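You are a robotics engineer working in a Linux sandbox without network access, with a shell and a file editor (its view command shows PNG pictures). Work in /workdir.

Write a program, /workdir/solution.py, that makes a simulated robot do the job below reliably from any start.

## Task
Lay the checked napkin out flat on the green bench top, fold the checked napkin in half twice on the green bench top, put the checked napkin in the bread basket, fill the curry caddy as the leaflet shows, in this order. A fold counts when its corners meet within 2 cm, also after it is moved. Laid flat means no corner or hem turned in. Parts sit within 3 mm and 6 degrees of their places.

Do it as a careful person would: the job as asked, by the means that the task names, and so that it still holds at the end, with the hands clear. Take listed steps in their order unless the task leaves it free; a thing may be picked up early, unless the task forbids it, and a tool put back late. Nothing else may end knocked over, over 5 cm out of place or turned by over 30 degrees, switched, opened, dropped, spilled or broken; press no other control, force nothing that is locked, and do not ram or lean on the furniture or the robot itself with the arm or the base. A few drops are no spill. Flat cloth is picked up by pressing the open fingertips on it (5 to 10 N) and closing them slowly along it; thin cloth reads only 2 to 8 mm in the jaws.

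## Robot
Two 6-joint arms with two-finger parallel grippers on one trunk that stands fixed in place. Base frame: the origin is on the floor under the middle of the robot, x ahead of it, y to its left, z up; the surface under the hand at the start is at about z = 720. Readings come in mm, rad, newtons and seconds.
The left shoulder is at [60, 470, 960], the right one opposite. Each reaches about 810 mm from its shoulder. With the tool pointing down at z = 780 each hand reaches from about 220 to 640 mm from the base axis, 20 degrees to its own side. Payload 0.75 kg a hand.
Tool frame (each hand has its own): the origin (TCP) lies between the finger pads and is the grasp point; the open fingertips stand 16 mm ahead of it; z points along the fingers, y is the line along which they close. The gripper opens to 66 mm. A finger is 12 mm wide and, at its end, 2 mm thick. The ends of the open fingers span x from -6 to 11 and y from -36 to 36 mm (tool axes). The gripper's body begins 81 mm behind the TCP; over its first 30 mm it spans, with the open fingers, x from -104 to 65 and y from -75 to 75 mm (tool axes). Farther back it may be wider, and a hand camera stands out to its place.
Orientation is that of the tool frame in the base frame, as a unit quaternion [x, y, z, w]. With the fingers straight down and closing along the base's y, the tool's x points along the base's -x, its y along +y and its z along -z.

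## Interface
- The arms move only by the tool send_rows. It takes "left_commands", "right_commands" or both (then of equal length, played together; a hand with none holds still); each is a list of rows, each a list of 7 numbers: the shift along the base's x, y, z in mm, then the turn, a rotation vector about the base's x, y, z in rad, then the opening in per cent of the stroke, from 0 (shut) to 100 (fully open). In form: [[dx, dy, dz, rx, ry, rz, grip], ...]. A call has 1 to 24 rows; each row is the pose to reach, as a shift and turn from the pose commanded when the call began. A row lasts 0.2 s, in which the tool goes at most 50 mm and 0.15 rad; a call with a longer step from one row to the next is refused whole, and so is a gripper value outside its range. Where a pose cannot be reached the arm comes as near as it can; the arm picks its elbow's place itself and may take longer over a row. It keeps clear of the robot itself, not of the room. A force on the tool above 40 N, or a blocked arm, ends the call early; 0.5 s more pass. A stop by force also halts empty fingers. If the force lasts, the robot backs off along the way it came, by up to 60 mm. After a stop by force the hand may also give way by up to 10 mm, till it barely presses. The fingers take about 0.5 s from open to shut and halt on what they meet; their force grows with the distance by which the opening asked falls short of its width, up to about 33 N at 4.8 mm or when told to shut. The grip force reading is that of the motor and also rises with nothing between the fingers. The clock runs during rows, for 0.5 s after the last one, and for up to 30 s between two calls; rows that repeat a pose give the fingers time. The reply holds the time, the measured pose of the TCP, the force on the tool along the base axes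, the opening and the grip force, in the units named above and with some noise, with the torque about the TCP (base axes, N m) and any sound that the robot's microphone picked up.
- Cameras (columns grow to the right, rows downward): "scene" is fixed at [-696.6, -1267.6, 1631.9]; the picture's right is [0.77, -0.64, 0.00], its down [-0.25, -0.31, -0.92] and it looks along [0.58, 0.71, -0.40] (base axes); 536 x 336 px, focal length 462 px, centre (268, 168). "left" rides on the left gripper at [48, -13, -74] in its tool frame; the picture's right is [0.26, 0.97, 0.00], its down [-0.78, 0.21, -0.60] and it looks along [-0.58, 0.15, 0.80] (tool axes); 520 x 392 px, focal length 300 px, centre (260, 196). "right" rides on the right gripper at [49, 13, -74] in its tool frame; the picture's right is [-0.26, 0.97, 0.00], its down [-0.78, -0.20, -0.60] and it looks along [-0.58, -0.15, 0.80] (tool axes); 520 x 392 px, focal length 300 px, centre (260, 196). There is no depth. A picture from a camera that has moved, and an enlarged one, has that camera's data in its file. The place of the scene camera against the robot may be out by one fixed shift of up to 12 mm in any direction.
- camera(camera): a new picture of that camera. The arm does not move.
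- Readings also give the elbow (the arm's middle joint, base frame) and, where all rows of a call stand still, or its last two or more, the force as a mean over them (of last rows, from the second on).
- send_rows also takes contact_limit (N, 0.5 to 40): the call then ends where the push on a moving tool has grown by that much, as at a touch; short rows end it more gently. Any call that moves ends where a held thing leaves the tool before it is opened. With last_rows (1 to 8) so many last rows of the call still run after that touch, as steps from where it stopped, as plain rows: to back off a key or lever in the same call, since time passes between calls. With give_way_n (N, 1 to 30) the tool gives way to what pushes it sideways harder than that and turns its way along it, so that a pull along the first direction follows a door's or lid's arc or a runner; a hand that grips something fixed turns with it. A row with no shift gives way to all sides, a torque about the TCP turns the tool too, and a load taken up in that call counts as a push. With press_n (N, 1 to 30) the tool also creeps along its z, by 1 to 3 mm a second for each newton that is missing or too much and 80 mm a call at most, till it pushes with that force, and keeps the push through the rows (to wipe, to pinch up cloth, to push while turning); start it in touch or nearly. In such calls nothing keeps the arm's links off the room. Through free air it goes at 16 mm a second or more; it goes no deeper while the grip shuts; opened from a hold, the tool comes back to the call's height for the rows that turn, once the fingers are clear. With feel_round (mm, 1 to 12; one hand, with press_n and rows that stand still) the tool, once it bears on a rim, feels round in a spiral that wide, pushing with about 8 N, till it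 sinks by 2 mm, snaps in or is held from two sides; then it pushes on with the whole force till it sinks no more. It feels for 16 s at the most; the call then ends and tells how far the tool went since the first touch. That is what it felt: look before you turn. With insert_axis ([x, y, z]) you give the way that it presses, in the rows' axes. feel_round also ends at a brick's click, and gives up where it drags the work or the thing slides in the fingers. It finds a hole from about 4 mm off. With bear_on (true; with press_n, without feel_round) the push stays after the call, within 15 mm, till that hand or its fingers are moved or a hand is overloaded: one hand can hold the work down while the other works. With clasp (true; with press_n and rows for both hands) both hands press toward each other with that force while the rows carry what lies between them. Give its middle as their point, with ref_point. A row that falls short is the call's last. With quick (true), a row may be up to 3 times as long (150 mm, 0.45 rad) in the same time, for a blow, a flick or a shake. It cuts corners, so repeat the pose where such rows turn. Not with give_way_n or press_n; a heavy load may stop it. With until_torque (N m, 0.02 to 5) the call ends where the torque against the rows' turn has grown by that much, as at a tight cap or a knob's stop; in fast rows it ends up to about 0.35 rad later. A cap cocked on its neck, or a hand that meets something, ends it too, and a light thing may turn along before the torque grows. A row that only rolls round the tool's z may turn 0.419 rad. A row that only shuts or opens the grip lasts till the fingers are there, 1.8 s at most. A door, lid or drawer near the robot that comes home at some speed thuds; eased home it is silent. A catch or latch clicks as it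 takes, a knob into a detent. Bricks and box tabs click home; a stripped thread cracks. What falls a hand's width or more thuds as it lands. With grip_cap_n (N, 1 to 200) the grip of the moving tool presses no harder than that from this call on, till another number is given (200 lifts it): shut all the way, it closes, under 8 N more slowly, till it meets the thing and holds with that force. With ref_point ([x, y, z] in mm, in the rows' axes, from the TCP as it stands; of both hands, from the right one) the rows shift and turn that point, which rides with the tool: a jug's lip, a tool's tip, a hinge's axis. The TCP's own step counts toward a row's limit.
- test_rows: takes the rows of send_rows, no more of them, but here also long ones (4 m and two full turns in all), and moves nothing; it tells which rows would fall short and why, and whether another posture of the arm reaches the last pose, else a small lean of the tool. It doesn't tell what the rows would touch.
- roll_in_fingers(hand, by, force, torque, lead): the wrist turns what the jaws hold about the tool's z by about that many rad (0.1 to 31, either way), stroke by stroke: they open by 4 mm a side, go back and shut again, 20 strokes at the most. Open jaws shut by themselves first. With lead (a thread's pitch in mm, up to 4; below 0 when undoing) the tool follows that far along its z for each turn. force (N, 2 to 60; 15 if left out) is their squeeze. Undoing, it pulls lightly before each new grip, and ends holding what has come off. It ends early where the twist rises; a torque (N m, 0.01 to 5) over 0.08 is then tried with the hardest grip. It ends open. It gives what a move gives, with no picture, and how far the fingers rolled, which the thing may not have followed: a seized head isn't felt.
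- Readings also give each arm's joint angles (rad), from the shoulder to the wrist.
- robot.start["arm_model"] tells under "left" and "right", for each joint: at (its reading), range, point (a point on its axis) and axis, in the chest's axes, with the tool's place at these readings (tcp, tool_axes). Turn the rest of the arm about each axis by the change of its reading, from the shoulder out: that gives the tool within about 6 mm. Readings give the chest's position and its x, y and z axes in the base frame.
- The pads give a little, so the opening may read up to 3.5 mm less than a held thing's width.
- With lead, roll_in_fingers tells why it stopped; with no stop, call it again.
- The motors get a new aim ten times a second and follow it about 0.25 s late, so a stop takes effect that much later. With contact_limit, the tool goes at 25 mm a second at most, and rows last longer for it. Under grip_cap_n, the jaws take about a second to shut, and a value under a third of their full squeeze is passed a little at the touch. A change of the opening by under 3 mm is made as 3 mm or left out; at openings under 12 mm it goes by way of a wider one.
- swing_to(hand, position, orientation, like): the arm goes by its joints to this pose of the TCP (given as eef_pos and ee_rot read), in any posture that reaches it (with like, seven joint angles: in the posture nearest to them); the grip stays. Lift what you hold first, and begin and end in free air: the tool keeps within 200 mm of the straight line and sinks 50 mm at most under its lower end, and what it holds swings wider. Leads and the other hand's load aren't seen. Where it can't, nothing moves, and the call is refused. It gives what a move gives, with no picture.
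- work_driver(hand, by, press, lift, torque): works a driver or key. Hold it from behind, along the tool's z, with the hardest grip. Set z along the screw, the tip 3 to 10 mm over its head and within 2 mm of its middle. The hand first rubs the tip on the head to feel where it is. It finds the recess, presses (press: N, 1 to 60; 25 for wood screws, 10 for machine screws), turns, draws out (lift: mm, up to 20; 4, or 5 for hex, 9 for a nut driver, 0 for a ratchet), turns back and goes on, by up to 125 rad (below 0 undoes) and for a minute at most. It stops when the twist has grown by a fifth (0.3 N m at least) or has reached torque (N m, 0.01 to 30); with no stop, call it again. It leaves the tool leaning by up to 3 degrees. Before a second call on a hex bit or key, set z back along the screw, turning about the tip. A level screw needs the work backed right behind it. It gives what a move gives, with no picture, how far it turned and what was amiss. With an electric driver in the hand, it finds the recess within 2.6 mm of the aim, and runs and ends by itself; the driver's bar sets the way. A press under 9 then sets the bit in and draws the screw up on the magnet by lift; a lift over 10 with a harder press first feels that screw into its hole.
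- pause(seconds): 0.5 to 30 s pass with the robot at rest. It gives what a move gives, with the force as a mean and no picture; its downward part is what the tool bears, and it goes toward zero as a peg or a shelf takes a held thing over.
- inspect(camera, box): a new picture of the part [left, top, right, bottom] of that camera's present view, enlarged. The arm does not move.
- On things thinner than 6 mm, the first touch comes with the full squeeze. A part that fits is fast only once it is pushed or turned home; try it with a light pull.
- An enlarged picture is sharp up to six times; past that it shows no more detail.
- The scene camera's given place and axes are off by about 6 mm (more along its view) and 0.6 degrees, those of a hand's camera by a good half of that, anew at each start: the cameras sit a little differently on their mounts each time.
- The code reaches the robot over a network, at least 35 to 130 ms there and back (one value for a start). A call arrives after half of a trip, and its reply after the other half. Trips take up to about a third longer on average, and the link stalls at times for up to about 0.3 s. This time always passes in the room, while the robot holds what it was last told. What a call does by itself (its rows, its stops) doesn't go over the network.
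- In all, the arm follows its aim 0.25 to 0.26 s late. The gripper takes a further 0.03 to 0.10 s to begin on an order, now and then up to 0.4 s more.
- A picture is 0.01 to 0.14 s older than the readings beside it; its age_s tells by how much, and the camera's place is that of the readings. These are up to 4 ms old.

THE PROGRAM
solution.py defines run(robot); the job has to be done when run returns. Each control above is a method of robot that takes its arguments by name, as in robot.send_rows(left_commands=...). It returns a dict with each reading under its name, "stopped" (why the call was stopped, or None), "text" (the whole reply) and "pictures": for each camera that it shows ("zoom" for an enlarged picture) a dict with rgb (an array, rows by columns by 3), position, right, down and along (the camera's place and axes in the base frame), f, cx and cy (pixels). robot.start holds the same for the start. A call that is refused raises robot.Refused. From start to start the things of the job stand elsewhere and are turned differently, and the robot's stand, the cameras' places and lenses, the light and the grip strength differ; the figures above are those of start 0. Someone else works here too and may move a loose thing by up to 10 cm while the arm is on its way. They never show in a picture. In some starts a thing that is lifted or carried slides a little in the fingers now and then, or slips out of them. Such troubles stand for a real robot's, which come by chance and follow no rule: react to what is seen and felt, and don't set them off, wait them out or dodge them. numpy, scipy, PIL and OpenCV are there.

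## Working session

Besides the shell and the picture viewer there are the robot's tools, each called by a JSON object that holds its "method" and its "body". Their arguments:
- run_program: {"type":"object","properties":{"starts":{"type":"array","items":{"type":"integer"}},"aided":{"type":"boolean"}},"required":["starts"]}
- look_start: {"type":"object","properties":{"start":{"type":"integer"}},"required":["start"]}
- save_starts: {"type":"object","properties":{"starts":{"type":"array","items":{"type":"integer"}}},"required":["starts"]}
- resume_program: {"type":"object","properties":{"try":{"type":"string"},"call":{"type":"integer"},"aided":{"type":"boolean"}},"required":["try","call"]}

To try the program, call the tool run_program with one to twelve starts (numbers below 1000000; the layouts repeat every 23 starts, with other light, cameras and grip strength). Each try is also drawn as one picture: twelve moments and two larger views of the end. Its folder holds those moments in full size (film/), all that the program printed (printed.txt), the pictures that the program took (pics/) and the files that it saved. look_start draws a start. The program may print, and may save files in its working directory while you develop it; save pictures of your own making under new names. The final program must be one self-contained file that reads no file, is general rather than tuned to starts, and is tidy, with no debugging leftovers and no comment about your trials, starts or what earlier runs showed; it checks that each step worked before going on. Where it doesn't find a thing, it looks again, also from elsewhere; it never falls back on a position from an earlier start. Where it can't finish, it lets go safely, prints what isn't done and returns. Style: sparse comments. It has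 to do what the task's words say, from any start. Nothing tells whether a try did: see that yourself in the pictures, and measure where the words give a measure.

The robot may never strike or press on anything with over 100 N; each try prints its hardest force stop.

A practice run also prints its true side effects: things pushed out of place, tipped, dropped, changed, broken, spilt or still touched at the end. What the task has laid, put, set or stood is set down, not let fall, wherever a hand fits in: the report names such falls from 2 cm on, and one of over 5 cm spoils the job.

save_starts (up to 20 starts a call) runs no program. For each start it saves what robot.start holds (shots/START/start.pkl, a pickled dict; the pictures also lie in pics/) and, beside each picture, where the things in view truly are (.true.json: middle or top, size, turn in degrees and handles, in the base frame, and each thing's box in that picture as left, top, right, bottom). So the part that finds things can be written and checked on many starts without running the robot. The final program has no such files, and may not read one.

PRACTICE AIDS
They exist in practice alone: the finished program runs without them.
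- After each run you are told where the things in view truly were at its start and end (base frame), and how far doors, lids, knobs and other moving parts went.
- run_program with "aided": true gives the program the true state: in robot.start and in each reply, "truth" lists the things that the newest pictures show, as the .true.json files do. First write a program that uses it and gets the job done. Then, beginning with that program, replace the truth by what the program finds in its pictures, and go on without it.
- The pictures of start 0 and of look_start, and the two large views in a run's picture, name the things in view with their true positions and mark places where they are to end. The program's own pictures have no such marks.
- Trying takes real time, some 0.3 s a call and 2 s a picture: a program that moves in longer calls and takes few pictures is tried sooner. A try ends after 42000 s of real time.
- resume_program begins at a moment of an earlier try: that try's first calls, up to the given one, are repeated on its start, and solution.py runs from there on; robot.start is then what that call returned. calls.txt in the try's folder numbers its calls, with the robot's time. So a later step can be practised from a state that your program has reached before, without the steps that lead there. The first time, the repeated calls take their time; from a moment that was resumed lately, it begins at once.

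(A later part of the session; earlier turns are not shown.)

View /workdir/view/a.png

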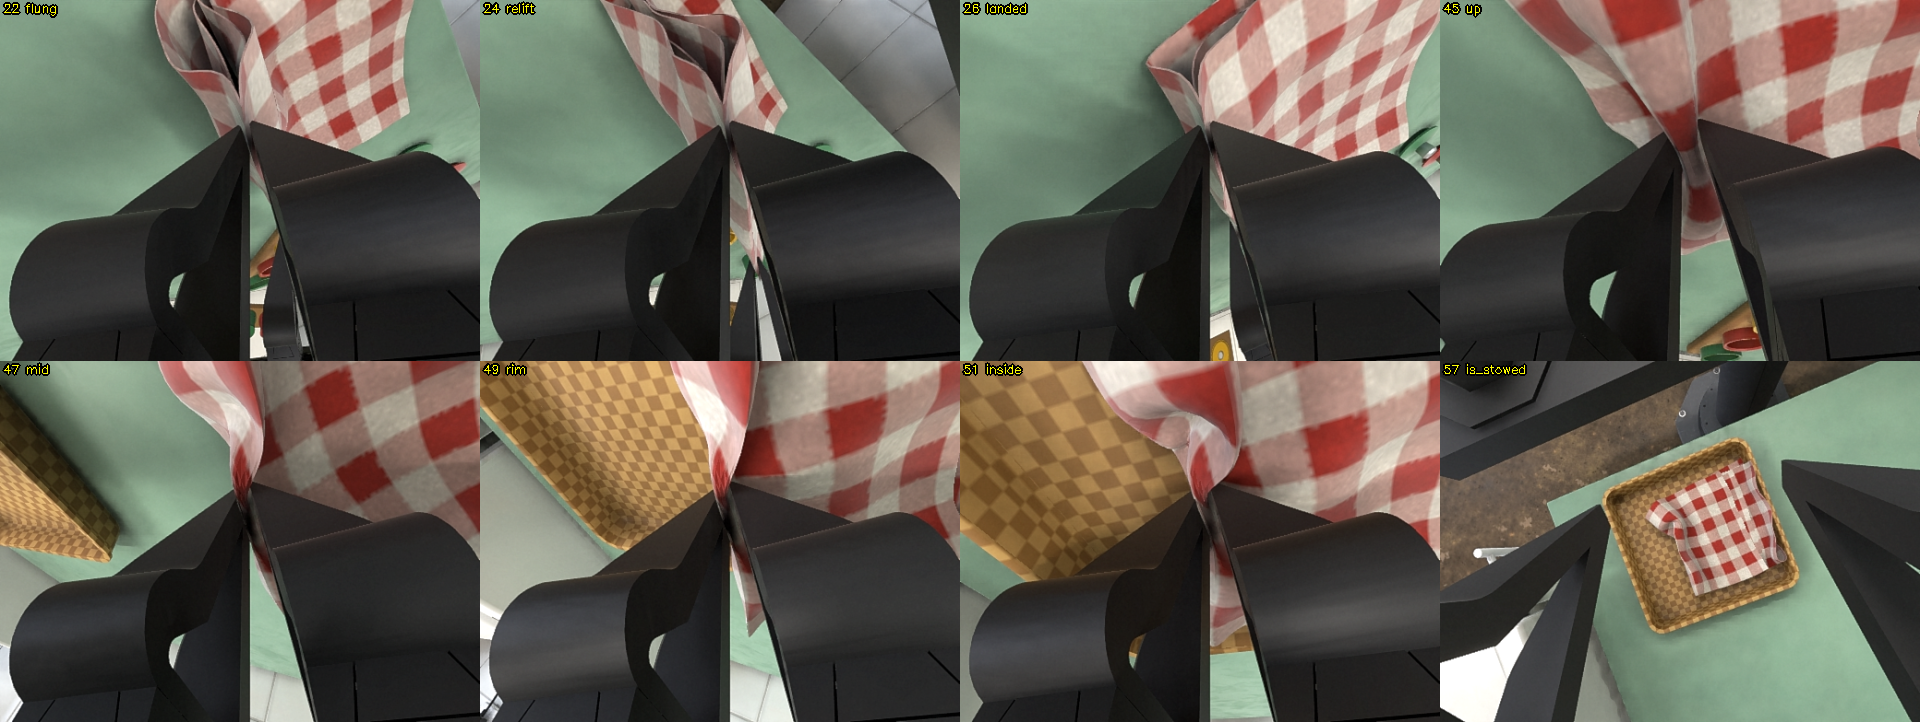

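```bash
cd /workdir; ls; wc -l src/*.py; cat build.sh; cat src/h_napkin.py
```

```text
__pycache__
build.sh
cal006.pkl
exp
pics
runs
shots
solution.py
src
src_024
src_030
src_032
src_034
src_040
start0
tools
view
  133 src/a_geom.py
  370 src/b_view.py
  235 src/c_rig.py
  148 src/core0.py
  120 src/d_bench.py
  137 src/e_cloth.py
  224 src/f_parts.py
   72 src/g_basket.py
  456 src/h_napkin.py
   45 src/z_main.py
 1940 total
#!/bin/bash
# build.sh [exp file]: no argument = final program
cd /workdir
if [ -z "$1" ]; then cat src/[a-z]_*.py > solution.py; else cat src/[a-z]_*.py exp/trace.py exp/$1.py > solution.py; fi
python3 -m py_compile solution.py && wc -l solution.py


# ---------------------------------------------------------------- holding the napkin

WIDE, NARROW = 288.0, 110.0
LEANS = sorted(np.arange(-0.3, 0.56, 0.05), key=abs)
# a row each: how far the press is taken back, the rise and the opening
PINCHING = ((0, 0, 49), (0, 0, 38), (0, 0, 27), (0.6, 0, 27), (1, 5, 27), (1, 11, 27), (1, 11, 14), (1, 11, 0))
# a row each: how far the hands are short of their goal, their height and their tilt
SPREAD_FLING = ((55, 337, 0), (123, 304, -0.2), (242, 289, -0.4), (242, 349, -0.4), (181, 284, -0.3), (198, 150, -0.1),
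                (75, 114, 0.25), (65, 62, 0.4))
SPREAD_LANDING = ((28, 34, 0.6), (40, 12, 0.54), (0, 6, 0))
FOLD_FLING = ((31, 189, -0.15), (158, 173, -0.3), (151, 186, -0.3), (139, 58, -0.25), (71, 88, -0.25), (60, 56, -0.25))
# lifted again till only the hems touch, the layers even out
FOLD_LANDING = ((120, 126, -0.25), (120, 127, -0.25), (88, 92, -0.25), (52, 55, -0.3), (22, 27, -0.35), (0, 12, -0.4))


class Slipped(Exception):
    """The cloth is not in the jaws of the hold given."""


def side_by_side(middle, facing, gap):
    return {h: (middle - SIDE[h] * perp(heading(facing)) * gap / 2, facing) for h in HANDS}


def between(left, right):
    """The middle, facing and gap of a pair of points."""
    return (left + right) / 2, angle(-perp(left - right)), norm(left - right)


def handy(h, tip, r, spare=0.0):
    """Whether a pose is in reach without turning the wrist over, with the hand's body off the bench."""
    return (can_reach(h, tip, r, spare) and abs(joints_at(h, tip, r)[3]) < 1.6
            and hand_balls(h, tip, r)[:9, 2].min() > BENCH + 42)


class Hold:
    """One hand or both, set to pinch at their spots (xy, facing) and from then on moved as one.

    The jaws close along `facing`. Tilt swings the tips that way, lean swings them toward the other hand,
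    and a hand that is `turned` has its camera on the inner side."""

    def __init__(self, rig, spots, turned=()):
        self.rig, self.spots, self.turned = rig, spots, turned
        self.hands = list(spots)
        self.floor = {h: 0.0 for h in spots}
        self.leans = self.leans_for(spots)
        first, last = spots[self.hands[0]], spots[self.hands[-1]]
        self.middle, self.facing, self.gap = between(first[0], last[0]) if len(spots) == 2 else (*first, 0.0)

    def pose(self, h, xy, facing, height, lean, tilt=0.0):
        inward = SIDE[h] * math.pi / 2
        r = rz(facing) @ ry(-tilt) @ tool(inward + math.pi * (h in self.turned), lean, inward)
        return above(xy, height + self.floor[h] + 7 * abs(math.sin(lean))), r

    def leans_for(self, *places):
        """The least leans at which the hands reach their spots at all these places and stay clear of each other."""
        def fits(h, lean):
            return all(handy(h, *self.pose(h, *spots[h], z, lean), 0.05) for spots in places for z in (0, 70))

        leans = {h: next((a for a in LEANS if fits(h, a)), None) for h in self.hands}
        if None in leans.values():
            return None
        while len(leans) == 2 and hands_apart(*[self.pose(h, *places[0][h], 0, leans[h]) for h in HANDS]) < 20:
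            free = [h for h in HANDS if leans[h] < 0.53 - 0.1 * (h in self.turned) and fits(h, leans[h] + 0.05)]
            if not free:
                return None
            leans[min(free, key=leans.get)] += 0.05
        return leans

    def poses(self, middle, height, facing=0.0, tilt=0.0):
        """The hands' poses at a stop, tilted or leant otherwise where they would not reach it."""
        changes = sorted(itertools.product(np.arange(-0.8, 0.81, 0.05), np.arange(0, 0.6, 0.1)),
                         key=lambda c: abs(c[0] - tilt) + 2 * c[1])
        spots, out = side_by_side(middle, facing, self.gap), {}
        for h, lean in self.leans.items():
            poses = (self.pose(h, *spots[h], height, lean + more, a) for a, more in [(tilt, 0)] + changes)
            out[h] = next((p for p in poses if handy(h, *p, 0.03)), self.pose(h, *spots[h], height, lean))
        return out

    def holding(self):
        return [h for h in self.hands if self.rig.opening(h) > 0.7]

    def check(self):
        if self.holding() != self.hands:
            raise Slipped(self)

    def carry(self, *stops, **options):
        """Goes through stops of (middle, height, facing, tilt)."""
        poses = [self.poses(*stop) for stop in stops]
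        self.middle, _, self.facing = (*stops[-1], 0.0)[:3]
        self.rig.move({h: [p[h] for p in poses] for h in self.hands}, **options)
        self.check()

    def span(self):
        return norm(self.rig.pose("left")[0] - self.rig.pose("right")[0])

    def stretch(self, stop, most):
        """Draws the hands apart till the cloth between them is taut."""
        self.gap += 8
        self.carry(stop)
        if self.span() > self.gap - 6 and self.gap < most:
            self.gap = most
            self.carry(stop, step=5, contact_limit=5)
        self.gap = self.span()

    def touch_down(self, force, cloth=None, opening=PINCH):
        """Presses the fingertips on their spots; on a smooth cloth they aim by its checks."""
        rig, spots = self.rig, dict(self.spots)
        if not self.leans:
            raise Failed("the napkin is out of reach")

        def at(h, height, apart=0.0):
            xy, facing = spots[h]
            return (*self.pose(h, xy + unit(xy - self.middle) * apart, facing, height, self.leans[h]), opening)

        ready = {h: at(h, 110, 45) if can_reach(h, *at(h, 110, 45)[:2]) else at(h, 90) for h in spots}
        ready.update({h: HOME[h] for h in HANDS if h not in spots})
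        if not rig.swing(ready):
            rig.home()
            rig.swing(ready)
        rig.move({h: [at(h, 60), at(h, 35)] for h in spots})
        if cloth:
            spots = {h: (xy + cloth.weave_shift(rig.look(h), xy, facing), facing) for h, (xy, facing) in spots.items()}
            rig.move({h: [at(h, 26)] for h in spots})
        rig.move({h: [at(h, z) for z in (17, 8, 4)] for h in spots})
        rig.press(self.hands, force)
        for h in spots:
            self.floor[h] = np.clip(rig.pose(h)[0][2] - at(h, 2)[0][2], -7, 7)

    def pinch(self, cloth=None, force=12):
        """Draws up a ridge between the fingertips. They shut on it off the bench, so that no more cloth is crushed in."""
        self.touch_down(force, cloth)
        if not self.rig.ease(self.hands, PINCHING, grip_cap_n=200):
            self.rig.set_grip({h: 0 for h in self.hands})
        self.rig.lift(self.hands, 25)
        self.check()

    def fling(self, end, facing, way, path, landing):
        """Swings the hanging cloth out and comes down while it trails, so that its free end cannot fold under."""
        stops = [(end - way * heading(facing) * d, z, facing, way * tilt) for d, z, tilt in path + landing]
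        self.carry(stops[0], step=24)
        self.rig.robot.pause(seconds=1.5)
        poses = [self.poses(*stop) for stop in stops[1:len(path)]]
        self.rig.follow({h: [(*p[h], 0) for p in poses] for h in self.hands}, quick=True)
        self.check()
        self.carry(*stops[len(path):], step=19)

    def iron(self, way):
        """Opens the hands on the cloth, which lays the ridge out; with `way` the finger behind stays where it is."""
        steps = ((7, 14), (14.5, 26), (22, 38), (30, 50), (36, 56), (42, 56))
        self.rig.press(self.hands, 10)
        self.rig.send({h: [[way * d, 0, 0, 0, 0, 0, w * 100 / STROKE] for d, w in steps] for h in self.hands})
        self.rig.lift(self.hands, 100)

    def topple(self):
        """Opens the jaws a little and tips the ridge over ahead as they leave."""
        self.rig.set_grip({h: 22 for h in self.hands})
        away = self.poses(self.middle + 12 * heading(self.facing), 36, self.facing, -0.3), self.poses(self.middle, 105, self.facing)
        self.rig.move({h: [p[h] for p in away] for h in self.hands}, step=22)

    def slide(self, middle, facing):
        """Presses the shut fingertips on the cloth and draws it, taut, to a new place."""
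        stops = [side_by_side(self.middle + (middle - self.middle) * t, self.facing + (facing - self.facing) * t, self.gap + 6 * t)
                 for t in np.linspace(0.1, 1, 10)]
        self.leans = self.leans_for(self.spots, stops[-1])
        self.touch_down(9, opening=0)
        self.rig.send({h: [[*(s[h][0] - self.spots[h][0]), 0, 0, 0, s[h][1] - self.facing, 0] for s in stops] for h in HANDS})
        self.rig.lift(HANDS, 100)


# ---------------------------------------------------------------- the napkin's part of the job

PATIENCE = 1800.0
# a stop each: how far the hand is past the basket's middle, its height and its tilt
STOWING = ((-190, 52, 0.45), (-135, 68, 0.45), (-70, 66, 0.45), (-10, 50, 0.5), (30, 34, 0.55), (20, 16, 0.5), (38, 12, 0))


class Napkin:
    def __init__(self, rig, bench, parts, basket):
        self.rig, self.bench, self.parts, self.basket = rig, bench, parts, basket
        self.work = bench.work
        self.chance = np.random.default_rng(0)
        self.steps_done = 0
        self.laid_toward, self.widest, self.stalled = 0, 0.0, 0
        self.fold_facing = QUARTER_PLACE[2]

    def look(self):
        """Sees the napkin from above, from more than one place if a finger hides part of it."""
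        rig, bench = self.rig, self.bench
        rig.rise(HANDS, 100)
        rig.part()
        views, cloth = [], None
        for shift in ((0, 0), (0, 200), (0, -150), (-120, 0)):
            aim = self.work + shift if cloth is None or not cloth.found else cloth.middle + 0.6 * (cloth.hidden - cloth.middle)
            aim = np.clip(aim, self.work - (120, 200), self.work + (120, 220))
            goals = {"left": viewpoint("left", aim, 560, (1.6, 1.3), 0.85), "right": HOME["right"]}
            if not rig.swing(goals):
                rig.swing(goals, quick=False)
            whole = rig.look("left")
            bench.note(whole)
            views += [rig.look("left", [70, 65, 410, 321]), whole]
            cloth = Cloth(views, bench)
            if cloth.found and cloth.hidden is None:
                break
        if not cloth.found:
            raise Failed("the napkin was not found")
        bench.cloth = cloth
        return cloth

    def drop(self):
        """Lowers whatever cloth the hands still hold and lets it go."""
        rig = self.rig
        holding = [h for h in HANDS if rig.grip[h] < 10 and rig.opening(h) > 0.7]
        if holding:
            rig.move({h: [(above(p, 12 if box_distance(p[:2], self.bench.basket, BASKET / 2) > 30 else 42), r)]
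                      for h in holding for p, r in [rig.pose(h)]}, step=30)
        rig.set_grip({h: max(rig.grip[h], 45) for h in HANDS})

    def has_room(self, hold):
        """Whether the hands reach their spots and stay off the walls, the leaflet and the basket's rim."""
        bench = self.bench
        return bool(hold.leans) and all(
            bench.headroom(h, *hold.pose(h, xy, facing, 0, hold.leans[h])) > 8
            and abs(box_distance(xy + np.outer((-36, 0, 36), heading(facing)), bench.basket, BASKET_WALL)).min() > 18
            for h, (xy, facing) in hold.spots.items())

    def one_hand(self, spots, facings):
        """A hold for one hand at the first of these spots where there is room."""
        for xy, facing in zip(spots[:60], facings):
            for h in sorted(HANDS, key=lambda h: norm(shoulder(h)[:2] - xy)):
                hold = Hold(self.rig, {h: (xy, wrap(facing, math.pi))})
                if self.has_room(hold):
                    return hold
        return None

    def middle_hold(self, cloth, toward):
        deep = np.minimum(cloth.depth, 50)[cloth.mask] - 0.1 * np.linalg.norm(cloth.points - toward, axis=1)
        hold = self.one_hand(cloth.points[np.argsort(-deep)[::25]], itertools.cycle((0, 0.7, -0.7)))
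        if not hold:
            raise Failed("the napkin is out of reach")
        return hold

    # ------------------------------------------------------------ making room

    def in_the_way(self, cloth):
        parts = self.bench.parts
        return [k for k in LOOSE if k in parts and (self.bench.to_work(parts[k]) < 65 or cloth.distance(parts[k]) < 45)]

    def pull(self, cloth, goal):
        """Draws the napkin along the bench by its middle."""
        hold = self.middle_hold(cloth, goal)
        hold.pinch()
        hold.carry((hold.middle + goal - cloth.middle, 35, hold.facing), step=25)
        self.drop()

    def make_room(self, cloth):
        """Clears the work place of pots and lids, first drawing the napkin off any that it touches or hides."""
        parts = self.bench.parts
        for turn in range(5):
            missing = [k for k in LOOSE if k not in parts]
            touching = [parts[k] for k in LOOSE if k in parts and cloth.distance(parts[k]) < 33]
            if (missing or touching) and turn < 2:
                away = unit(cloth.middle - np.mean(touching, 0)) if touching else vec(0.4, -0.9)
                self.pull(cloth, np.clip(cloth.middle + 90 * away, self.work - 60, self.work + 60))
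            elif self.in_the_way(cloth):
                self.rig.home(["right"])
                for key in self.in_the_way(cloth):
                    self.parts.move_aside(key)
            else:
                break
            cloth = self.look()
        return cloth

    # ------------------------------------------------------------ laying it flat

    def hem_hold(self, cloth, whim, widest):
        """A hold to lift the napkin by, far apart on one hem with little cloth outside it, and that hem's side."""
        edge, inward, flat, hem = cloth.holds()
        spot = edge + HEM_INSET * inward
        i, j = [k.ravel() for k in np.indices((len(edge),) * 2)]
        line = spot[i] - spot[j]
        gap = np.linalg.norm(line, axis=1)
        keep = (gap > 115) & (gap < widest) & (line[:, 1] > -0.4 * gap)
        i, j, gap, ahead = i[keep], j[keep], gap[keep], line[keep, ::-1] * vec(1, -1) / gap[keep, None]
        square = [(inward[k] * ahead).sum(1) for k in (i, j)]
        keep = (square[0] * square[1] > 0) & (np.minimum(abs(square[0]), abs(square[1])) > 0.45)
        i, j, gap, ahead, out = i[keep], j[keep], gap[keep], ahead[keep], -np.sign(square[0][keep])
        points = cloth.points[::1 + len(cloth.points) // 250]
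        outside = ((points @ ahead.T - (spot[i] * ahead).sum(1)) * out > HEM_INSET + 6).mean(0)
        worth = (0.3 + hem + 0.2 * flat) * np.exp(whim * np.cos(np.arctan2(*inward.T) + self.chance.uniform(0, 7)))
        score = gap ** 1.5 * np.sqrt(worth[i] * worth[j] * abs(square[0] * square[1])[keep]) * (1 - 3 * outside)
        # the edge that hung lowest is the likeliest to be a true hem
        score *= 1 - 0.7 * (ahead[:, 0] * out * self.laid_toward > 0.7)
        failed = set()
        for k in np.argsort(-score):
            spots = {h: (spot[n], angle(-inward[n] * out[k])) for h, n in zip(HANDS, (i[k], j[k]))}
            tried = [("left", i[k], out[k]), ("right", j[k], out[k]), (i[k] // 3, j[k] // 3)]
            if score[k] < 0 or len(failed) > 400:
                break
            if failed.intersection(tried):
                continue
            alone = [t for t in tried[:2] if not self.has_room(Hold(self.rig, {t[0]: spots[t[0]]}))]
            hold = None if alone else Hold(self.rig, spots)
            if hold and self.has_room(hold):
                return hold, out[k]
            failed.update(alone or tried[2:])
        return None

    def end_hold(self, cloth):
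        """A hold for one hand at a part of the napkin that stands out, and that part's side."""
        edge, inward, _, hem = cloth.holds()
        order = np.argsort(-np.linalg.norm(edge - cloth.middle, axis=1) - 40 * hem - self.chance.uniform(0, 40, len(edge)))
        hold = self.one_hand((edge + HEM_INSET * inward)[order], np.arctan2(*inward[order].T[::-1]))
        hold = hold or self.middle_hold(cloth, self.work)
        return hold, math.copysign(1, (hold.middle - cloth.middle) @ heading(hold.facing))

    def laying_place(self, hold, way):
        """Where the hands end when they draw the napkin ahead (way 1) or toward the robot, and where it first hangs."""
        x = max(self.work[0] + 96, 500) if way > 0 else self.work[0] - 90
        y = self.work[1] if len(hold.hands) == 2 else -80 * SIDE[hold.hands[0]]
        return vec(x, y), vec(np.clip(x, 330, 420), y)

    def hang(self, hold, way):
        place = self.laying_place(hold, way)[1]
        hold.carry(*[(hold.middle + (place - hold.middle) * t, z, hold.facing * (1 - t))
                     for t, z in ((0.12, 85), (0.35, 150), (0.7, 240), (0.9, 300), (1, 335))], step=36)
        if len(hold.hands) == 2:
            hold.stretch((place, 335), 330)

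    def lay(self, hold, way):
        end, place = self.laying_place(hold, way)
        hold.leans = hold.leans_for(side_by_side(end + vec(42, 0) if way > 0 else place, 0.0, hold.gap)) or hold.leans
        hold.fling(end, 0.0, way, SPREAD_FLING, SPREAD_LANDING)
        hold.iron(way)
        self.laid_toward = way

    def unfold(self, cloth):
        """Spreads the napkin once more; the longer that has not helped, the more the hold is varied."""
        self.stalled = 0 if cloth.area > self.widest + 0.05 else self.stalled + 1
        self.widest = max(self.widest, cloth.area)
        doubled = self.widest < 0.65
        if cloth.area < self.widest - 0.25:
            self.widest, self.stalled = cloth.area, 0
        widest = self.chance.uniform(140, 220) if doubled and self.stalled == 2 else 330
        plan = None if doubled and self.stalled > 3 else self.hem_hold(cloth, min(0.15 * self.stalled, 0.5), widest)
        if not plan:
            plan, self.widest = self.end_hold(cloth), 0.0
        plan[0].pinch(cloth if cloth.area > 0.85 else None)
        self.hang(*plan)
        self.lay(*plan)

    def save(self, hold):
        """After a slip, lays out what still hangs from one hand rather than letting it sink in a heap."""
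        rig = self.rig
        for h in hold.holding():
            tip = rig.pose(h)[0]
            if tip[2] > BENCH + 140 and not hold.turned:
                other = HANDS[1 - HANDS.index(h)]
                rig.part()
                rig.swing({other: HOME[other]}, quick=False)
                hold.hands, hold.leans = [h], {h: hold.leans[h]}
                hold.middle, hold.gap = rig.pose(h)[0][:2], 0.0
                with contextlib.suppress(Slipped):
                    hold.carry((hold.middle, 335, hold.facing))
                    self.lay(hold, -1)
        self.drop()

    # ------------------------------------------------------------ folding and stowing

    def first_fold(self, cloth):
        """Lifts the middle line, so that the halves hang together, and lays them down with their fold ahead."""
        start, facing = cloth.corners().mean(0), wrap(cloth.turn(), math.pi / 2)
        hold = Hold(self.rig, side_by_side(start, facing, WIDE))
        hold.pinch(cloth)
        hold.carry((start, 110, facing), (start, 190, facing), step=30)
        hold.stretch((start, 190, facing), WIDE + 12)
        hold.fling(vec(500, self.work[1]), 0.0, 1, FOLD_FLING, FOLD_LANDING)
        hold.topple()

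    def second_fold(self, cloth):
        """Folds it across in the same way, toward the basket, after sliding it to where both hands can work."""
        start, across = cloth.corners().mean(0), wrap(cloth.turn() + math.pi / 2, math.pi)
        facing = across - math.pi / 2
        hold = Hold(self.rig, side_by_side(start, facing, NARROW), ["left"])
        if not hold.leans or max(hold.leans.values()) > 0.42:
            Hold(self.rig, side_by_side(start, across, 230)).slide(HALF_PLACE[:2], HALF_PLACE[2])
            return
        hold.pinch(cloth, 14)
        end, turn = QUARTER_PLACE[:2], QUARTER_PLACE[2]
        self.fold_facing = turn
        hold.carry((start, 110, facing), (start, 180, facing), step=24)
        hold.carry(*[(start + (end - start) * t, 190, facing + (turn - facing) * t) for t in (0.25, 0.5, 0.75)], step=24, turn=0.09)
        hold.fling(end, turn, 1, FOLD_FLING, FOLD_LANDING)
        hold.topple()

    def stow(self, cloth):
        """Pinches the folded napkin near its second fold and draws it over the rim into the basket."""
        self.basket.make_room(cloth)
        centre, turn = self.bench.basket[:2], wrap(self.bench.basket[2], math.pi / 2) - math.pi / 2
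        facing = self.fold_facing + wrap(cloth.turn() - self.fold_facing, math.pi / 2)
        ahead = heading(turn)
        hold = Hold(self.rig, {"right": (cloth.corners().mean(0) + HEM_INSET * heading(facing), facing)})
        if not self.has_room(hold):
            raise Failed("the folded napkin cannot be taken up")
        hold.pinch(cloth, 14)
        stops = [(centre + d * ahead, z, turn, tilt) for d, z, tilt in STOWING if d > min((hold.middle - centre) @ ahead, 0)]
        if len(stops) == len(STOWING):
            self.fold_facing = (facing + turn) / 2
            hold.carry(((hold.middle + stops[0][0]) / 2, 42, angle(stops[0][0] - hold.middle), 0.4), step=16)
        self.fold_facing = turn
        hold.carry(*stops, step=16)
        hold.iron(0)

    def is_stowed(self):
        basket = self.basket.find()
        cloth = Cloth([self.rig.look("right")], self.bench, height=9.0)
        return (cloth.found and cloth.is_folded(NAPKIN / 2)
                and box_distance(cloth.outline, basket, BASKET / 2).max() < 3)

    def next_step(self):
        """Looks how the napkin lies and goes on from there; a spoilt fold is laid out flat again."""
        cloth = self.look()
        if not self.steps_done and (not self.laid_toward or self.in_the_way(cloth)):
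            self.basket.make_room(cloth)
            cloth = self.make_room(cloth)
        if cloth.is_flat():
            self.steps_done, self.widest = 1, 0.0
            self.first_fold(cloth)
        elif self.steps_done and cloth.is_folded(NAPKIN):
            self.steps_done = 2
            self.second_fold(cloth)
        elif self.steps_done > 1 and cloth.is_folded(NAPKIN / 2):
            self.steps_done = 3
            self.stow(cloth)
            self.steps_done += self.is_stowed()
        else:
            self.steps_done = 0
            self.unfold(cloth)

    def put_away(self):
        troubles = 0
        while self.steps_done < 4:
            if self.rig.time() > PATIENCE + 100 * self.steps_done:
                raise Failed("the napkin would not lie as it should")
            try:
                self.next_step()
            except Slipped as slip:
                self.save(*slip.args)
            except (Failed, self.rig.robot.Refused):
                troubles += 1
                if troubles > 4:
                    raise
                self.rig.let_go()
                self.steps_done = 0
        self.bench.cloth = None
```

```bash
cd /workdir; cat src/c_rig.py src/z_main.py src/d_bench.py
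```

```text
# ---------------------------------------------------------------- moving the hands

STROKE = 66.0
DOWN = {"insert_axis": [0, 0, -1]}
STAND_FRONT, STAND_TOP = 172.0, 885.0
HOME = {"left": (vec(340, 380, 900), tool(-0.4), STROKE), "right": (vec(340, -360, 900), tool(0.4), STROKE)}
# how far each joint trails its aim through friction
TRAIL = np.radians([0.33, 0.38, 0.25, 0.3, 0.2, 0.2])
STIFFNESS = vec(218, 218, 218, 115, 115, 115)


class Rig:
    """Moves the fingertips to true poses. A pose is (tip, rotation); openings are in mm."""

    def __init__(self, robot):
        self.robot = robot
        self.read = robot.start
        self.arms = {h: Arm(h) for h in HANDS}
        self.grip = {h: self.opening(h) for h in HANDS}
        self.way = {h: np.zeros(6) for h in HANDS}
        self.braced = {h: np.zeros(6) for h in HANDS}
        self.tint = {h: None for h in HANDS}

    def joints(self, h):
        r = Rotation.from_quat(self.read[h + "_ee_rot"]).as_matrix()
        return ik(h, np.asarray(self.read[h + "_eef_pos"], float), r)

    def pose(self, h):
        p, r = self.arms[h].true(self.joints(h))
        return p + TIP * r[:, 2], r

    def opening(self, h):
        return self.read[h + "_opening"]

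    def time(self):
        return self.read["time_s"]

    def look(self, h, box=None):
        reply = self.robot.camera(camera=h) if box is None else self.robot.inspect(camera=h, box=box)
        view = View(self.arms[h], next(iter(reply["pictures"].values())), self.tint[h])
        if box is None:
            self.tint[h] = view.tint
        return view

    def send(self, rows, **options):
        self.read = self.robot.send_rows(**{h + "_commands": r for h, r in rows.items()}, **options)
        for h, r in rows.items():
            self.grip[h] = r[-1][6] * STROKE / 100
        return not self.read["stopped"] and "out of reach" not in self.read["text"]

    def set_grip(self, openings, rows=1, **options):
        """Opens or shuts the hands in place, evenly over so many rows."""
        return self.send({h: [[0.0] * 6 + [float(g)] for g in np.linspace(self.grip[h], to, rows + 1)[1:] * 100 / STROKE]
                          for h, to in openings.items()}, **options)

    def follow(self, paths, **options):
        """Plays a list of (tip, rotation, opening) for each hand, one a row."""
        pace = 3.0 if options.get("quick") else 1.0
        while any(paths.values()):
            # a call's rows are turns from its first pose, so they must stay under half a turn
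            count = min(next((i for i, p in enumerate(path[:24]) if norm(rotvec(p[1] @ path[0][1].T)) > 2.4), 24)
                        for path in paths.values())
            rows = {}
            for h, path in paths.items():
                q = self.joints(h)
                start = chain(h, q + TRAIL * self.way[h])
                rows[h] = []
                last = np.zeros(6)
                for tip, r, opening in path[:count]:
                    to = self.arms[h].reading_for(tip, r)
                    self.way[h] = np.clip(self.way[h] + (to - q) / 0.001, -1, 1)
                    q = to
                    aim = chain(h, q + TRAIL * self.way[h])
                    step = np.r_[aim[2] - start[2], rotvec(aim[5] @ start[5].T)] - last
                    last = last + step / max(1.0, norm(step[:3]) / 49.5 / pace, norm(step[3:]) / 0.148 / pace)
                    rows[h].append([*map(float, last), float(np.clip(opening * 100 / STROKE, 0, 100))])
            if not self.send(rows, **options):
                return False
            paths = {h: path[count:] for h, path in paths.items()}
        return True

    def swing(self, goals, quick=True):
        """Takes the hands through free air by their joints, easing in and out."""
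        ends = {h: (joints_at(h, *self.pose(h)), joints_at(h, *g[:2])) for h, g in goals.items()}
        share = np.linspace(0, 1, 9)
        speed = 0.0
        for h, (a, b) in ends.items():
            poses = [chain(h, a + (b - a) * t) for t in share]
            speed = max(speed, *[8 * max(norm(p[2] - q[2]) / 44, norm(rotvec(p[5] @ q[5].T)) / 0.13)
                                 for p, q in zip(poses, poses[1:])])
        steps = np.r_[0.5, np.ones(int(speed / (2.4 if quick else 1.0))), 0.5, 0.15]
        share = np.cumsum(steps) / steps.sum()
        paths = {h: [(*pose_at(h, a + (b - a) * t), (*goals[h], self.grip[h])[2]) for t in share]
                 for h, (a, b) in ends.items()}
        return self.follow(paths, quick=True)

    def move(self, goals, step=44.0, turn=0.13, **options):
        """Takes each hand through its list of poses; a third item is the opening to reach."""
        paths = {h: [] for h in goals}
        at = {h: (*self.pose(h), self.grip[h]) for h in goals}
        for leg in zip(*goals.values()):
            to = {h: (*g, at[h][2])[:3] for h, g in zip(goals, leg)}
            spin = {h: rotvec(to[h][1] @ at[h][1].T) for h in goals}
            count = math.ceil(max(max((norm(to[h][0] - at[h][0] - TIP * (to[h][1] - at[h][1])[:, 2])) / step,
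                                      norm(spin[h]) / turn, 0.1) for h in goals))
            for h in goals:
                (p0, r0, g0), (p1, _, g1) = at[h], to[h]
                paths[h] += [(p0 + (p1 - p0) * t, rot(spin[h] * t) @ r0, g0 + (g1 - g0) * t)
                             for t in np.arange(1, count + 1) / count]
            at = to
        return self.follow(paths, **options)

    def go(self, h, *poses, **options):
        return self.move({h: poses}, **options)

    def settle(self, h, tip, r, within):
        """Goes to a pose and corrects what the soft joints leave over."""
        for _ in range(3):
            if not self.go(h, (tip, r)):
                return False
            if norm(self.pose(h)[0] - tip) < within:
                break
        return True

    def glide(self, h, tip, r, heights):
        """Comes down to a pose at a slant, in ever shorter steps, so that no joint has to turn back."""
        slant = rz(bearing(h, tip)) @ vec(-0.35, 0.3, 1)
        for height in heights:
            self.go(h, (tip + height * slant, r))

    def touch(self, hands, force, rows=6):
        """Lowers the fingertips till they press with that force."""
        self.set_grip({h: self.grip[h] for h in hands}, rows, press_n=force, **DOWN)

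    def press(self, hands, force):
        """Presses straight down on both fingertips; the aim is turned against the way the soft joints give."""
        rows = {}
        for h in hands:
            q = self.joints(h)
            now = chain(h, q)
            lever = vec(*[chain(h, q + step)[2][2] - now[2][2] for step in np.eye(6) * 0.001])
            aim = chain(h, q - force * lever / STIFFNESS)
            self.braced[h] = brace = np.r_[aim[2] - now[2], rotvec(aim[5] @ now[5].T)]
            rows[h] = [[*(brace * t * vec(1, 1, 0, 1, 1, 1)), self.grip[h] * 100 / STROKE] for t in (0, 0.15, 0.4, 0.6, 0.8, 1)]
        self.send(rows, press_n=force, **DOWN)

    def ease(self, hands, steps, **options):
        """Ends a press by steps of (share of it taken back, rise, opening)."""
        before = {h: self.joints(h) for h in hands}
        done = self.send({h: [[*(vec(0, 0, rise, 0, 0, 0) - self.braced[h] * t), opening * 100 / STROKE]
                              for t, rise, opening in steps] for h in hands}, **options)
        for h in hands:
            self.way[h] = np.clip((self.joints(h) - before[h]) / 0.001, -1, 1)
            self.braced[h] = np.zeros(6)
        return done

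    def lift(self, hands, height):
        self.ease(hands, [(t, height * up, self.grip[hands[0]]) for t, up in ((0.6, 0), (1, 0.2), (1, 0.6), (1, 1))])

    def let_go(self):
        """Lowers what the hands still hold till it bears on something, and opens them."""
        holding = [h for h in HANDS if self.grip[h] < 10 and self.opening(h) > 0.7]
        if holding:
            self.move({h: [(above(p, min(p[2] - BENCH, 90)), r)] for h in holding for p, r in [self.pose(h)]}, step=30)
            self.touch(holding, 3, 24)
        self.set_grip({h: STROKE for h in HANDS})

    def home(self, hands=HANDS):
        self.rise(HANDS, 125)
        self.part()
        away = {h: HOME[h] for h in hands if norm(self.pose(h)[0] - HOME[h][0]) > 30}
        if away:
            self.swing(away)

    def part(self):
        """Takes the hands away from each other, so that they can swing freely."""
        poses = {h: self.pose(h) for h in HANDS}
        if hands_apart(*poses.values()) < 60:
            self.move({h: [(p + 70 * unit(shoulder(h) - p), r)] for h, (p, r) in poses.items()})

    def rise(self, hands, height):
        poses = {h: self.pose(h) for h in hands}
        low = {h: [(above(p, height), r)] for h, (p, r) in poses.items() if p[2] < BENCH + height - 25}
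        if low:
            self.move(low)


# balls that cover a hand: place from the fingertips in tool axes, and radius
BALLS = np.array([[x, y, -120, 30] for x in (-76, -20, 37) for y in (-47, 0, 47)]
                 + [[3, y, z, 22] for y in (-18, 18) for z in (-30, -70)] + [[0, 0, -170, 55], [0, 0, -220, 55]], float)


def joints_at(h, tip, r):
    return ik(h, tip - TIP * r[:, 2], r)


def pose_at(h, q):
    c = chain(h, q)
    return c[2] + TIP * c[5][:, 2], c[5]


def hand_balls(h, tip, r):
    elbow, wrist = chain(h, joints_at(h, tip, r))[:2]
    forearm = [[*(wrist + (elbow - wrist) * t), 45] for t in (0.25, 0.5, 0.75, 1)]
    return np.vstack([np.c_[tip + BALLS[:, :3] @ r.T, BALLS[:, 3]], forearm])


def hands_apart(left, right):
    a, b = hand_balls("left", *left[:2]), hand_balls("right", *right[:2])
    return float((np.linalg.norm(a[:, None, :3] - b[:, :3], axis=2) - a[:, 3:] - b[:, 3]).min())


def can_reach(h, tip, r, spare=0.0):
    """Whether the joints allow the pose and the hand stays off the robot's own stand."""
    balls = tip + BALLS[:, :3] @ r.T
    off_stand = np.maximum(balls[:, 0] - STAND_FRONT, balls[:, 2] - STAND_TOP) > BALLS[:, 3]
    return bool(off_stand.all()) and reachable(h, tip - TIP * r[:, 2], r, spare)


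def viewpoint(h, xy, height, yaws=None, elbow=0.0):
    """A pose from which the camera sees xy between the fingers, as nearly from above as it can."""
    shift, turn = nominal_mount(h)
    ray = turn @ unit(vec(0.07 * SIDE[h], 0, 1))
    toward = bearing(h, xy)
    for back in np.arange(0, 1.3, 0.08):
        eye = above(xy - heading(toward) * back * height, height)
        for yaw in toward - SIDE[h] * vec(0.6, 1.2, 1.8) if yaws is None else yaws:
            axis = np.cross(tool(yaw) @ ray, unit(above(xy) - eye))
            r = rot(unit(axis) * math.asin(norm(axis))) @ tool(yaw)
            tip = eye - r @ shift + TIP * r[:, 2]
            if can_reach(h, tip, r) and joints_at(h, tip, r)[2] > elbow:
                return tip, r, STROKE
    raise Failed("a place on the bench is out of the cameras' reach")


# ---------------------------------------------------------------- the job

# fingertips and attitude of each hand for the first look round
SURVEY = ((((300, 450, 1085), 0, -0.35), ((300, -220, 1085), 0.5, -0.15)),
          (((400, 480, 1005), 0.9, -0.3), ((335, 25, 1065), 1.2, 0.45)),
          (((300, 330, 1045), -0.5, -0.25), ((280, -40, 965), 0.6, 0.1)),
          (((280, 440, 1135), -0.2, -0.2), ((276, -138, 1195), 1.73, 0.2, 0.06)),
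          (((275, 190, 1190), -0.09, 0.31, -1.93), ((350, -300, 1085), 0.9, -0.3)),
          (((388, 75, 1230), 1.24, 0.92, -1.62), ((330, -330, 985), 0.2, -0.3)))


def survey(rig):
    """Looks over the bench with both hands and fits the arms to the pictures."""
    views = [rig.look(h) for h in HANDS]
    for shift in ((0, 0, 0), (30, 50, -40), (20, -50, -60)):
        for stop in SURVEY:
            rig.swing({h: (vec(*s[0]) + shift, tool(*s[1:]), STROKE) for h, s in zip(HANDS, stop)})
            views += [rig.look(h) for h in HANDS]
        parts, basket = calibrate(rig.arms, views)
        if basket is not None and all(("ring", c) in parts for c in COLOURS):
            return Bench(views, parts, basket)
    raise Failed("the basket or the caddy was not found")


STEPS = ("laying the napkin flat", "the first fold", "the second fold", "putting the napkin in the basket", "filling the caddy")


def run(robot):
    rig, napkin = Rig(robot), None
    try:
        bench = survey(rig)
        parts = Parts(rig, bench)
        napkin = Napkin(rig, bench, parts, Basket(rig, bench))
        napkin.put_away()
        rig.home(["right"])
        parts.fill_caddy()
        print("The job is done.")
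    except Exception as trouble:
        print("Stopped: %s. Not done: %s." % (trouble, ", ".join(STEPS[napkin.steps_done if napkin else 0:])))
        with contextlib.suppress(robot.Refused):
            rig.let_go()
    with contextlib.suppress(robot.Refused):
        rig.home()


# ---------------------------------------------------------------- the bench and what stands on it

CELL = 4.0
MAP = np.dstack(np.meshgrid(np.arange(120, 820, CELL), np.arange(-640, 820, CELL), indexing="ij"))
LOOSE = [(kind, colour) for kind in ("pot", "lid") for colour in COLOURS]
CADDY_HALF = (110.0, 38.0)
NAPKIN = 330.0
# where both hands can work close together: the middle of the napkin folded once, and the second fold
HALF_PLACE, QUARTER_PLACE = vec(390, 55, 0.45), vec(420, 35, -0.6)


def disc(cells):
    return cv2.getStructuringElement(cv2.MORPH_ELLIPSE, (cells, cells))


def opened(mask, cells):
    return cv2.morphologyEx(mask.astype(np.uint8), cv2.MORPH_OPEN, disc(cells)) > 0


def largest(mask, weight=None):
    count, label = cv2.connectedComponents(mask.astype(np.uint8), connectivity=4)
    size = np.bincount(label.ravel(), (mask if weight is None else mask & weight).ravel(), count)
    return (label == size.argmax()) & mask


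def filled_hull(mask):
    out = np.zeros(mask.shape, np.uint8)
    if mask.any():
        cv2.fillConvexPoly(out, cv2.convexHull(np.argwhere(mask)[:, ::-1].astype(np.int32)), 1)
    return out > 0


def distance_to(mask):
    return CELL * (ndimage.distance_transform_edt(~mask) - ndimage.distance_transform_edt(mask))


def on_map(field, xy):
    return sample(field, (np.asarray(xy)[..., 1::-1] - MAP[0, 0, ::-1]) / CELL, 999.0)


class Bench:
    """The bench top as a map, with the places of the things on it."""

    def __init__(self, views, parts, basket):
        self.parts, self.basket = parts, basket
        free = np.zeros(MAP.shape[:2], bool)
        for v in views:
            uv = v.pixels(MAP)
            seen = (sample(v.free, uv) > 0.99) & (np.linalg.norm(MAP - v.p[:2], axis=2) < 1.3 * (v.p[2] - BENCH))
            free |= seen & (sample(v.mask("bench"), uv) > 0.9)
        top = filled_hull(largest(opened(free, 5)))
        self.front = float(np.median(MAP[top.argmax(0), 0, 0][top.any(0)])) + 8
        self.to_wall = distance_to(~top[len(top) // 2][None].repeat(len(top), 0))
        known = self.to_parts(MAP) < 12
        known |= self.to_caddy(MAP) < 12
        known |= box_distance(MAP, basket, BASKET / 2) < 15
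        holes = opened(top & ~free & ~known, 7)
        # the leaflet is the large thing at the back
        back = largest(holes, MAP[..., 0] > 700)
        self.to_leaflet = distance_to(filled_hull(back & (MAP[..., 0] > 560)))
        self.work = self.work_place()
        self.cloth = None

    def note(self, view):
        """Takes over the places of the pots and lids in a picture, and tells which they are."""
        found = {}
        for key, (xy, *_) in find_parts(view).items():
            raised = view.onto(view.pixels(xy, ROUND[key[0]][1]), SEATED[key[0]])
            if key in LOOSE and on_map(self.to_leaflet, xy) > 0:
                found[key] = raised if self.to_caddy(raised) < -8 else xy
        self.parts.update(found)
        return found

    def note_caddy(self, view):
        """Follows the caddy, with what stands in it, to where the picture shows its board."""
        last = self.caddy()
        wood = opened(sample(view.mask("wood"), view.pixels(MAP, 12)) > 0.5, 2) & (self.to_leaflet > 5)
        board = largest(cv2.dilate(wood.astype(np.uint8), disc(5)) > 0, wood & (self.to_caddy(MAP) < 110)) & wood
        if board.sum() < 150:
            return False
        centre, size, turn = cv2.minAreaRect(MAP[board].astype(np.float32))
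        if abs(max(size) - 2 * CADDY_HALF[0]) > 20 or abs(min(size) - 2 * CADDY_HALF[1]) > 15:
            return False
        turn = wrap(math.radians(turn + 90 * (size[1] > size[0])) - last[2], math.pi)
        self.parts.update({k: centre + rz(turn)[:2, :2] @ (xy - last[:2])
                           for k, xy in self.parts.items() if self.to_caddy(xy) < 0})
        return True

    def caddy(self):
        rings = np.array([self.parts["ring", c] for c in COLOURS])
        return np.r_[rings.mean(0), angle(rings[2] - rings[0])]

    def to_caddy(self, xy):
        return box_distance(xy, self.caddy(), CADDY_HALF)

    def to_work(self, xy):
        """How far xy is from where the napkin will lie, open or folded."""
        return np.minimum(box_distance(xy, np.r_[self.work, 0], NAPKIN / 2),
                          box_distance(xy, HALF_PLACE, (NAPKIN / 4, NAPKIN / 2)) + 12)

    def to_parts(self, xy, but=None):
        others = [self.parts[k] for k in LOOSE if k in self.parts and k != but] + [vec(9999, 0)]
        return np.linalg.norm(np.asarray(xy)[..., None, :] - np.array(others), axis=-1).min(-1) - 25

    def headroom(self, h, tip, r):
        """How far the hand and forearm stay from the walls and the leaflet, which slopes back."""
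        balls = hand_balls(h, tip, r)
        height = balls[:, 2] - BENCH - balls[:, 3] / 2
        leaflet = on_map(self.to_leaflet, balls[:, :2] - np.outer(np.minimum(0.33 * height, 80), (1, 0)))
        return float((np.minimum(np.maximum(leaflet, height - 260), on_map(self.to_wall, balls)) - balls[:, 3]).min())

    def work_place(self):
        """Where the open napkin has most room, near the middle between the arms."""
        rim = np.array([p for u in np.linspace(-1, 1, 17) for p in ((u, 1), (1, u))]) * NAPKIN / 2
        places = [vec(x, y) for x in np.arange(395, 460, 5.0) for y in np.arange(-60, 70, 5.0)]
        return max(places, key=lambda c: min(self.to_caddy(c + rim).min(), 40)
                   + min(on_map(self.to_leaflet, c + rim).min(), 18)
                   + 3 * min(c[0] - NAPKIN / 2 - self.front, 4) - 0.1 * abs(c[1] - 20) - 0.1 * c[0])
```

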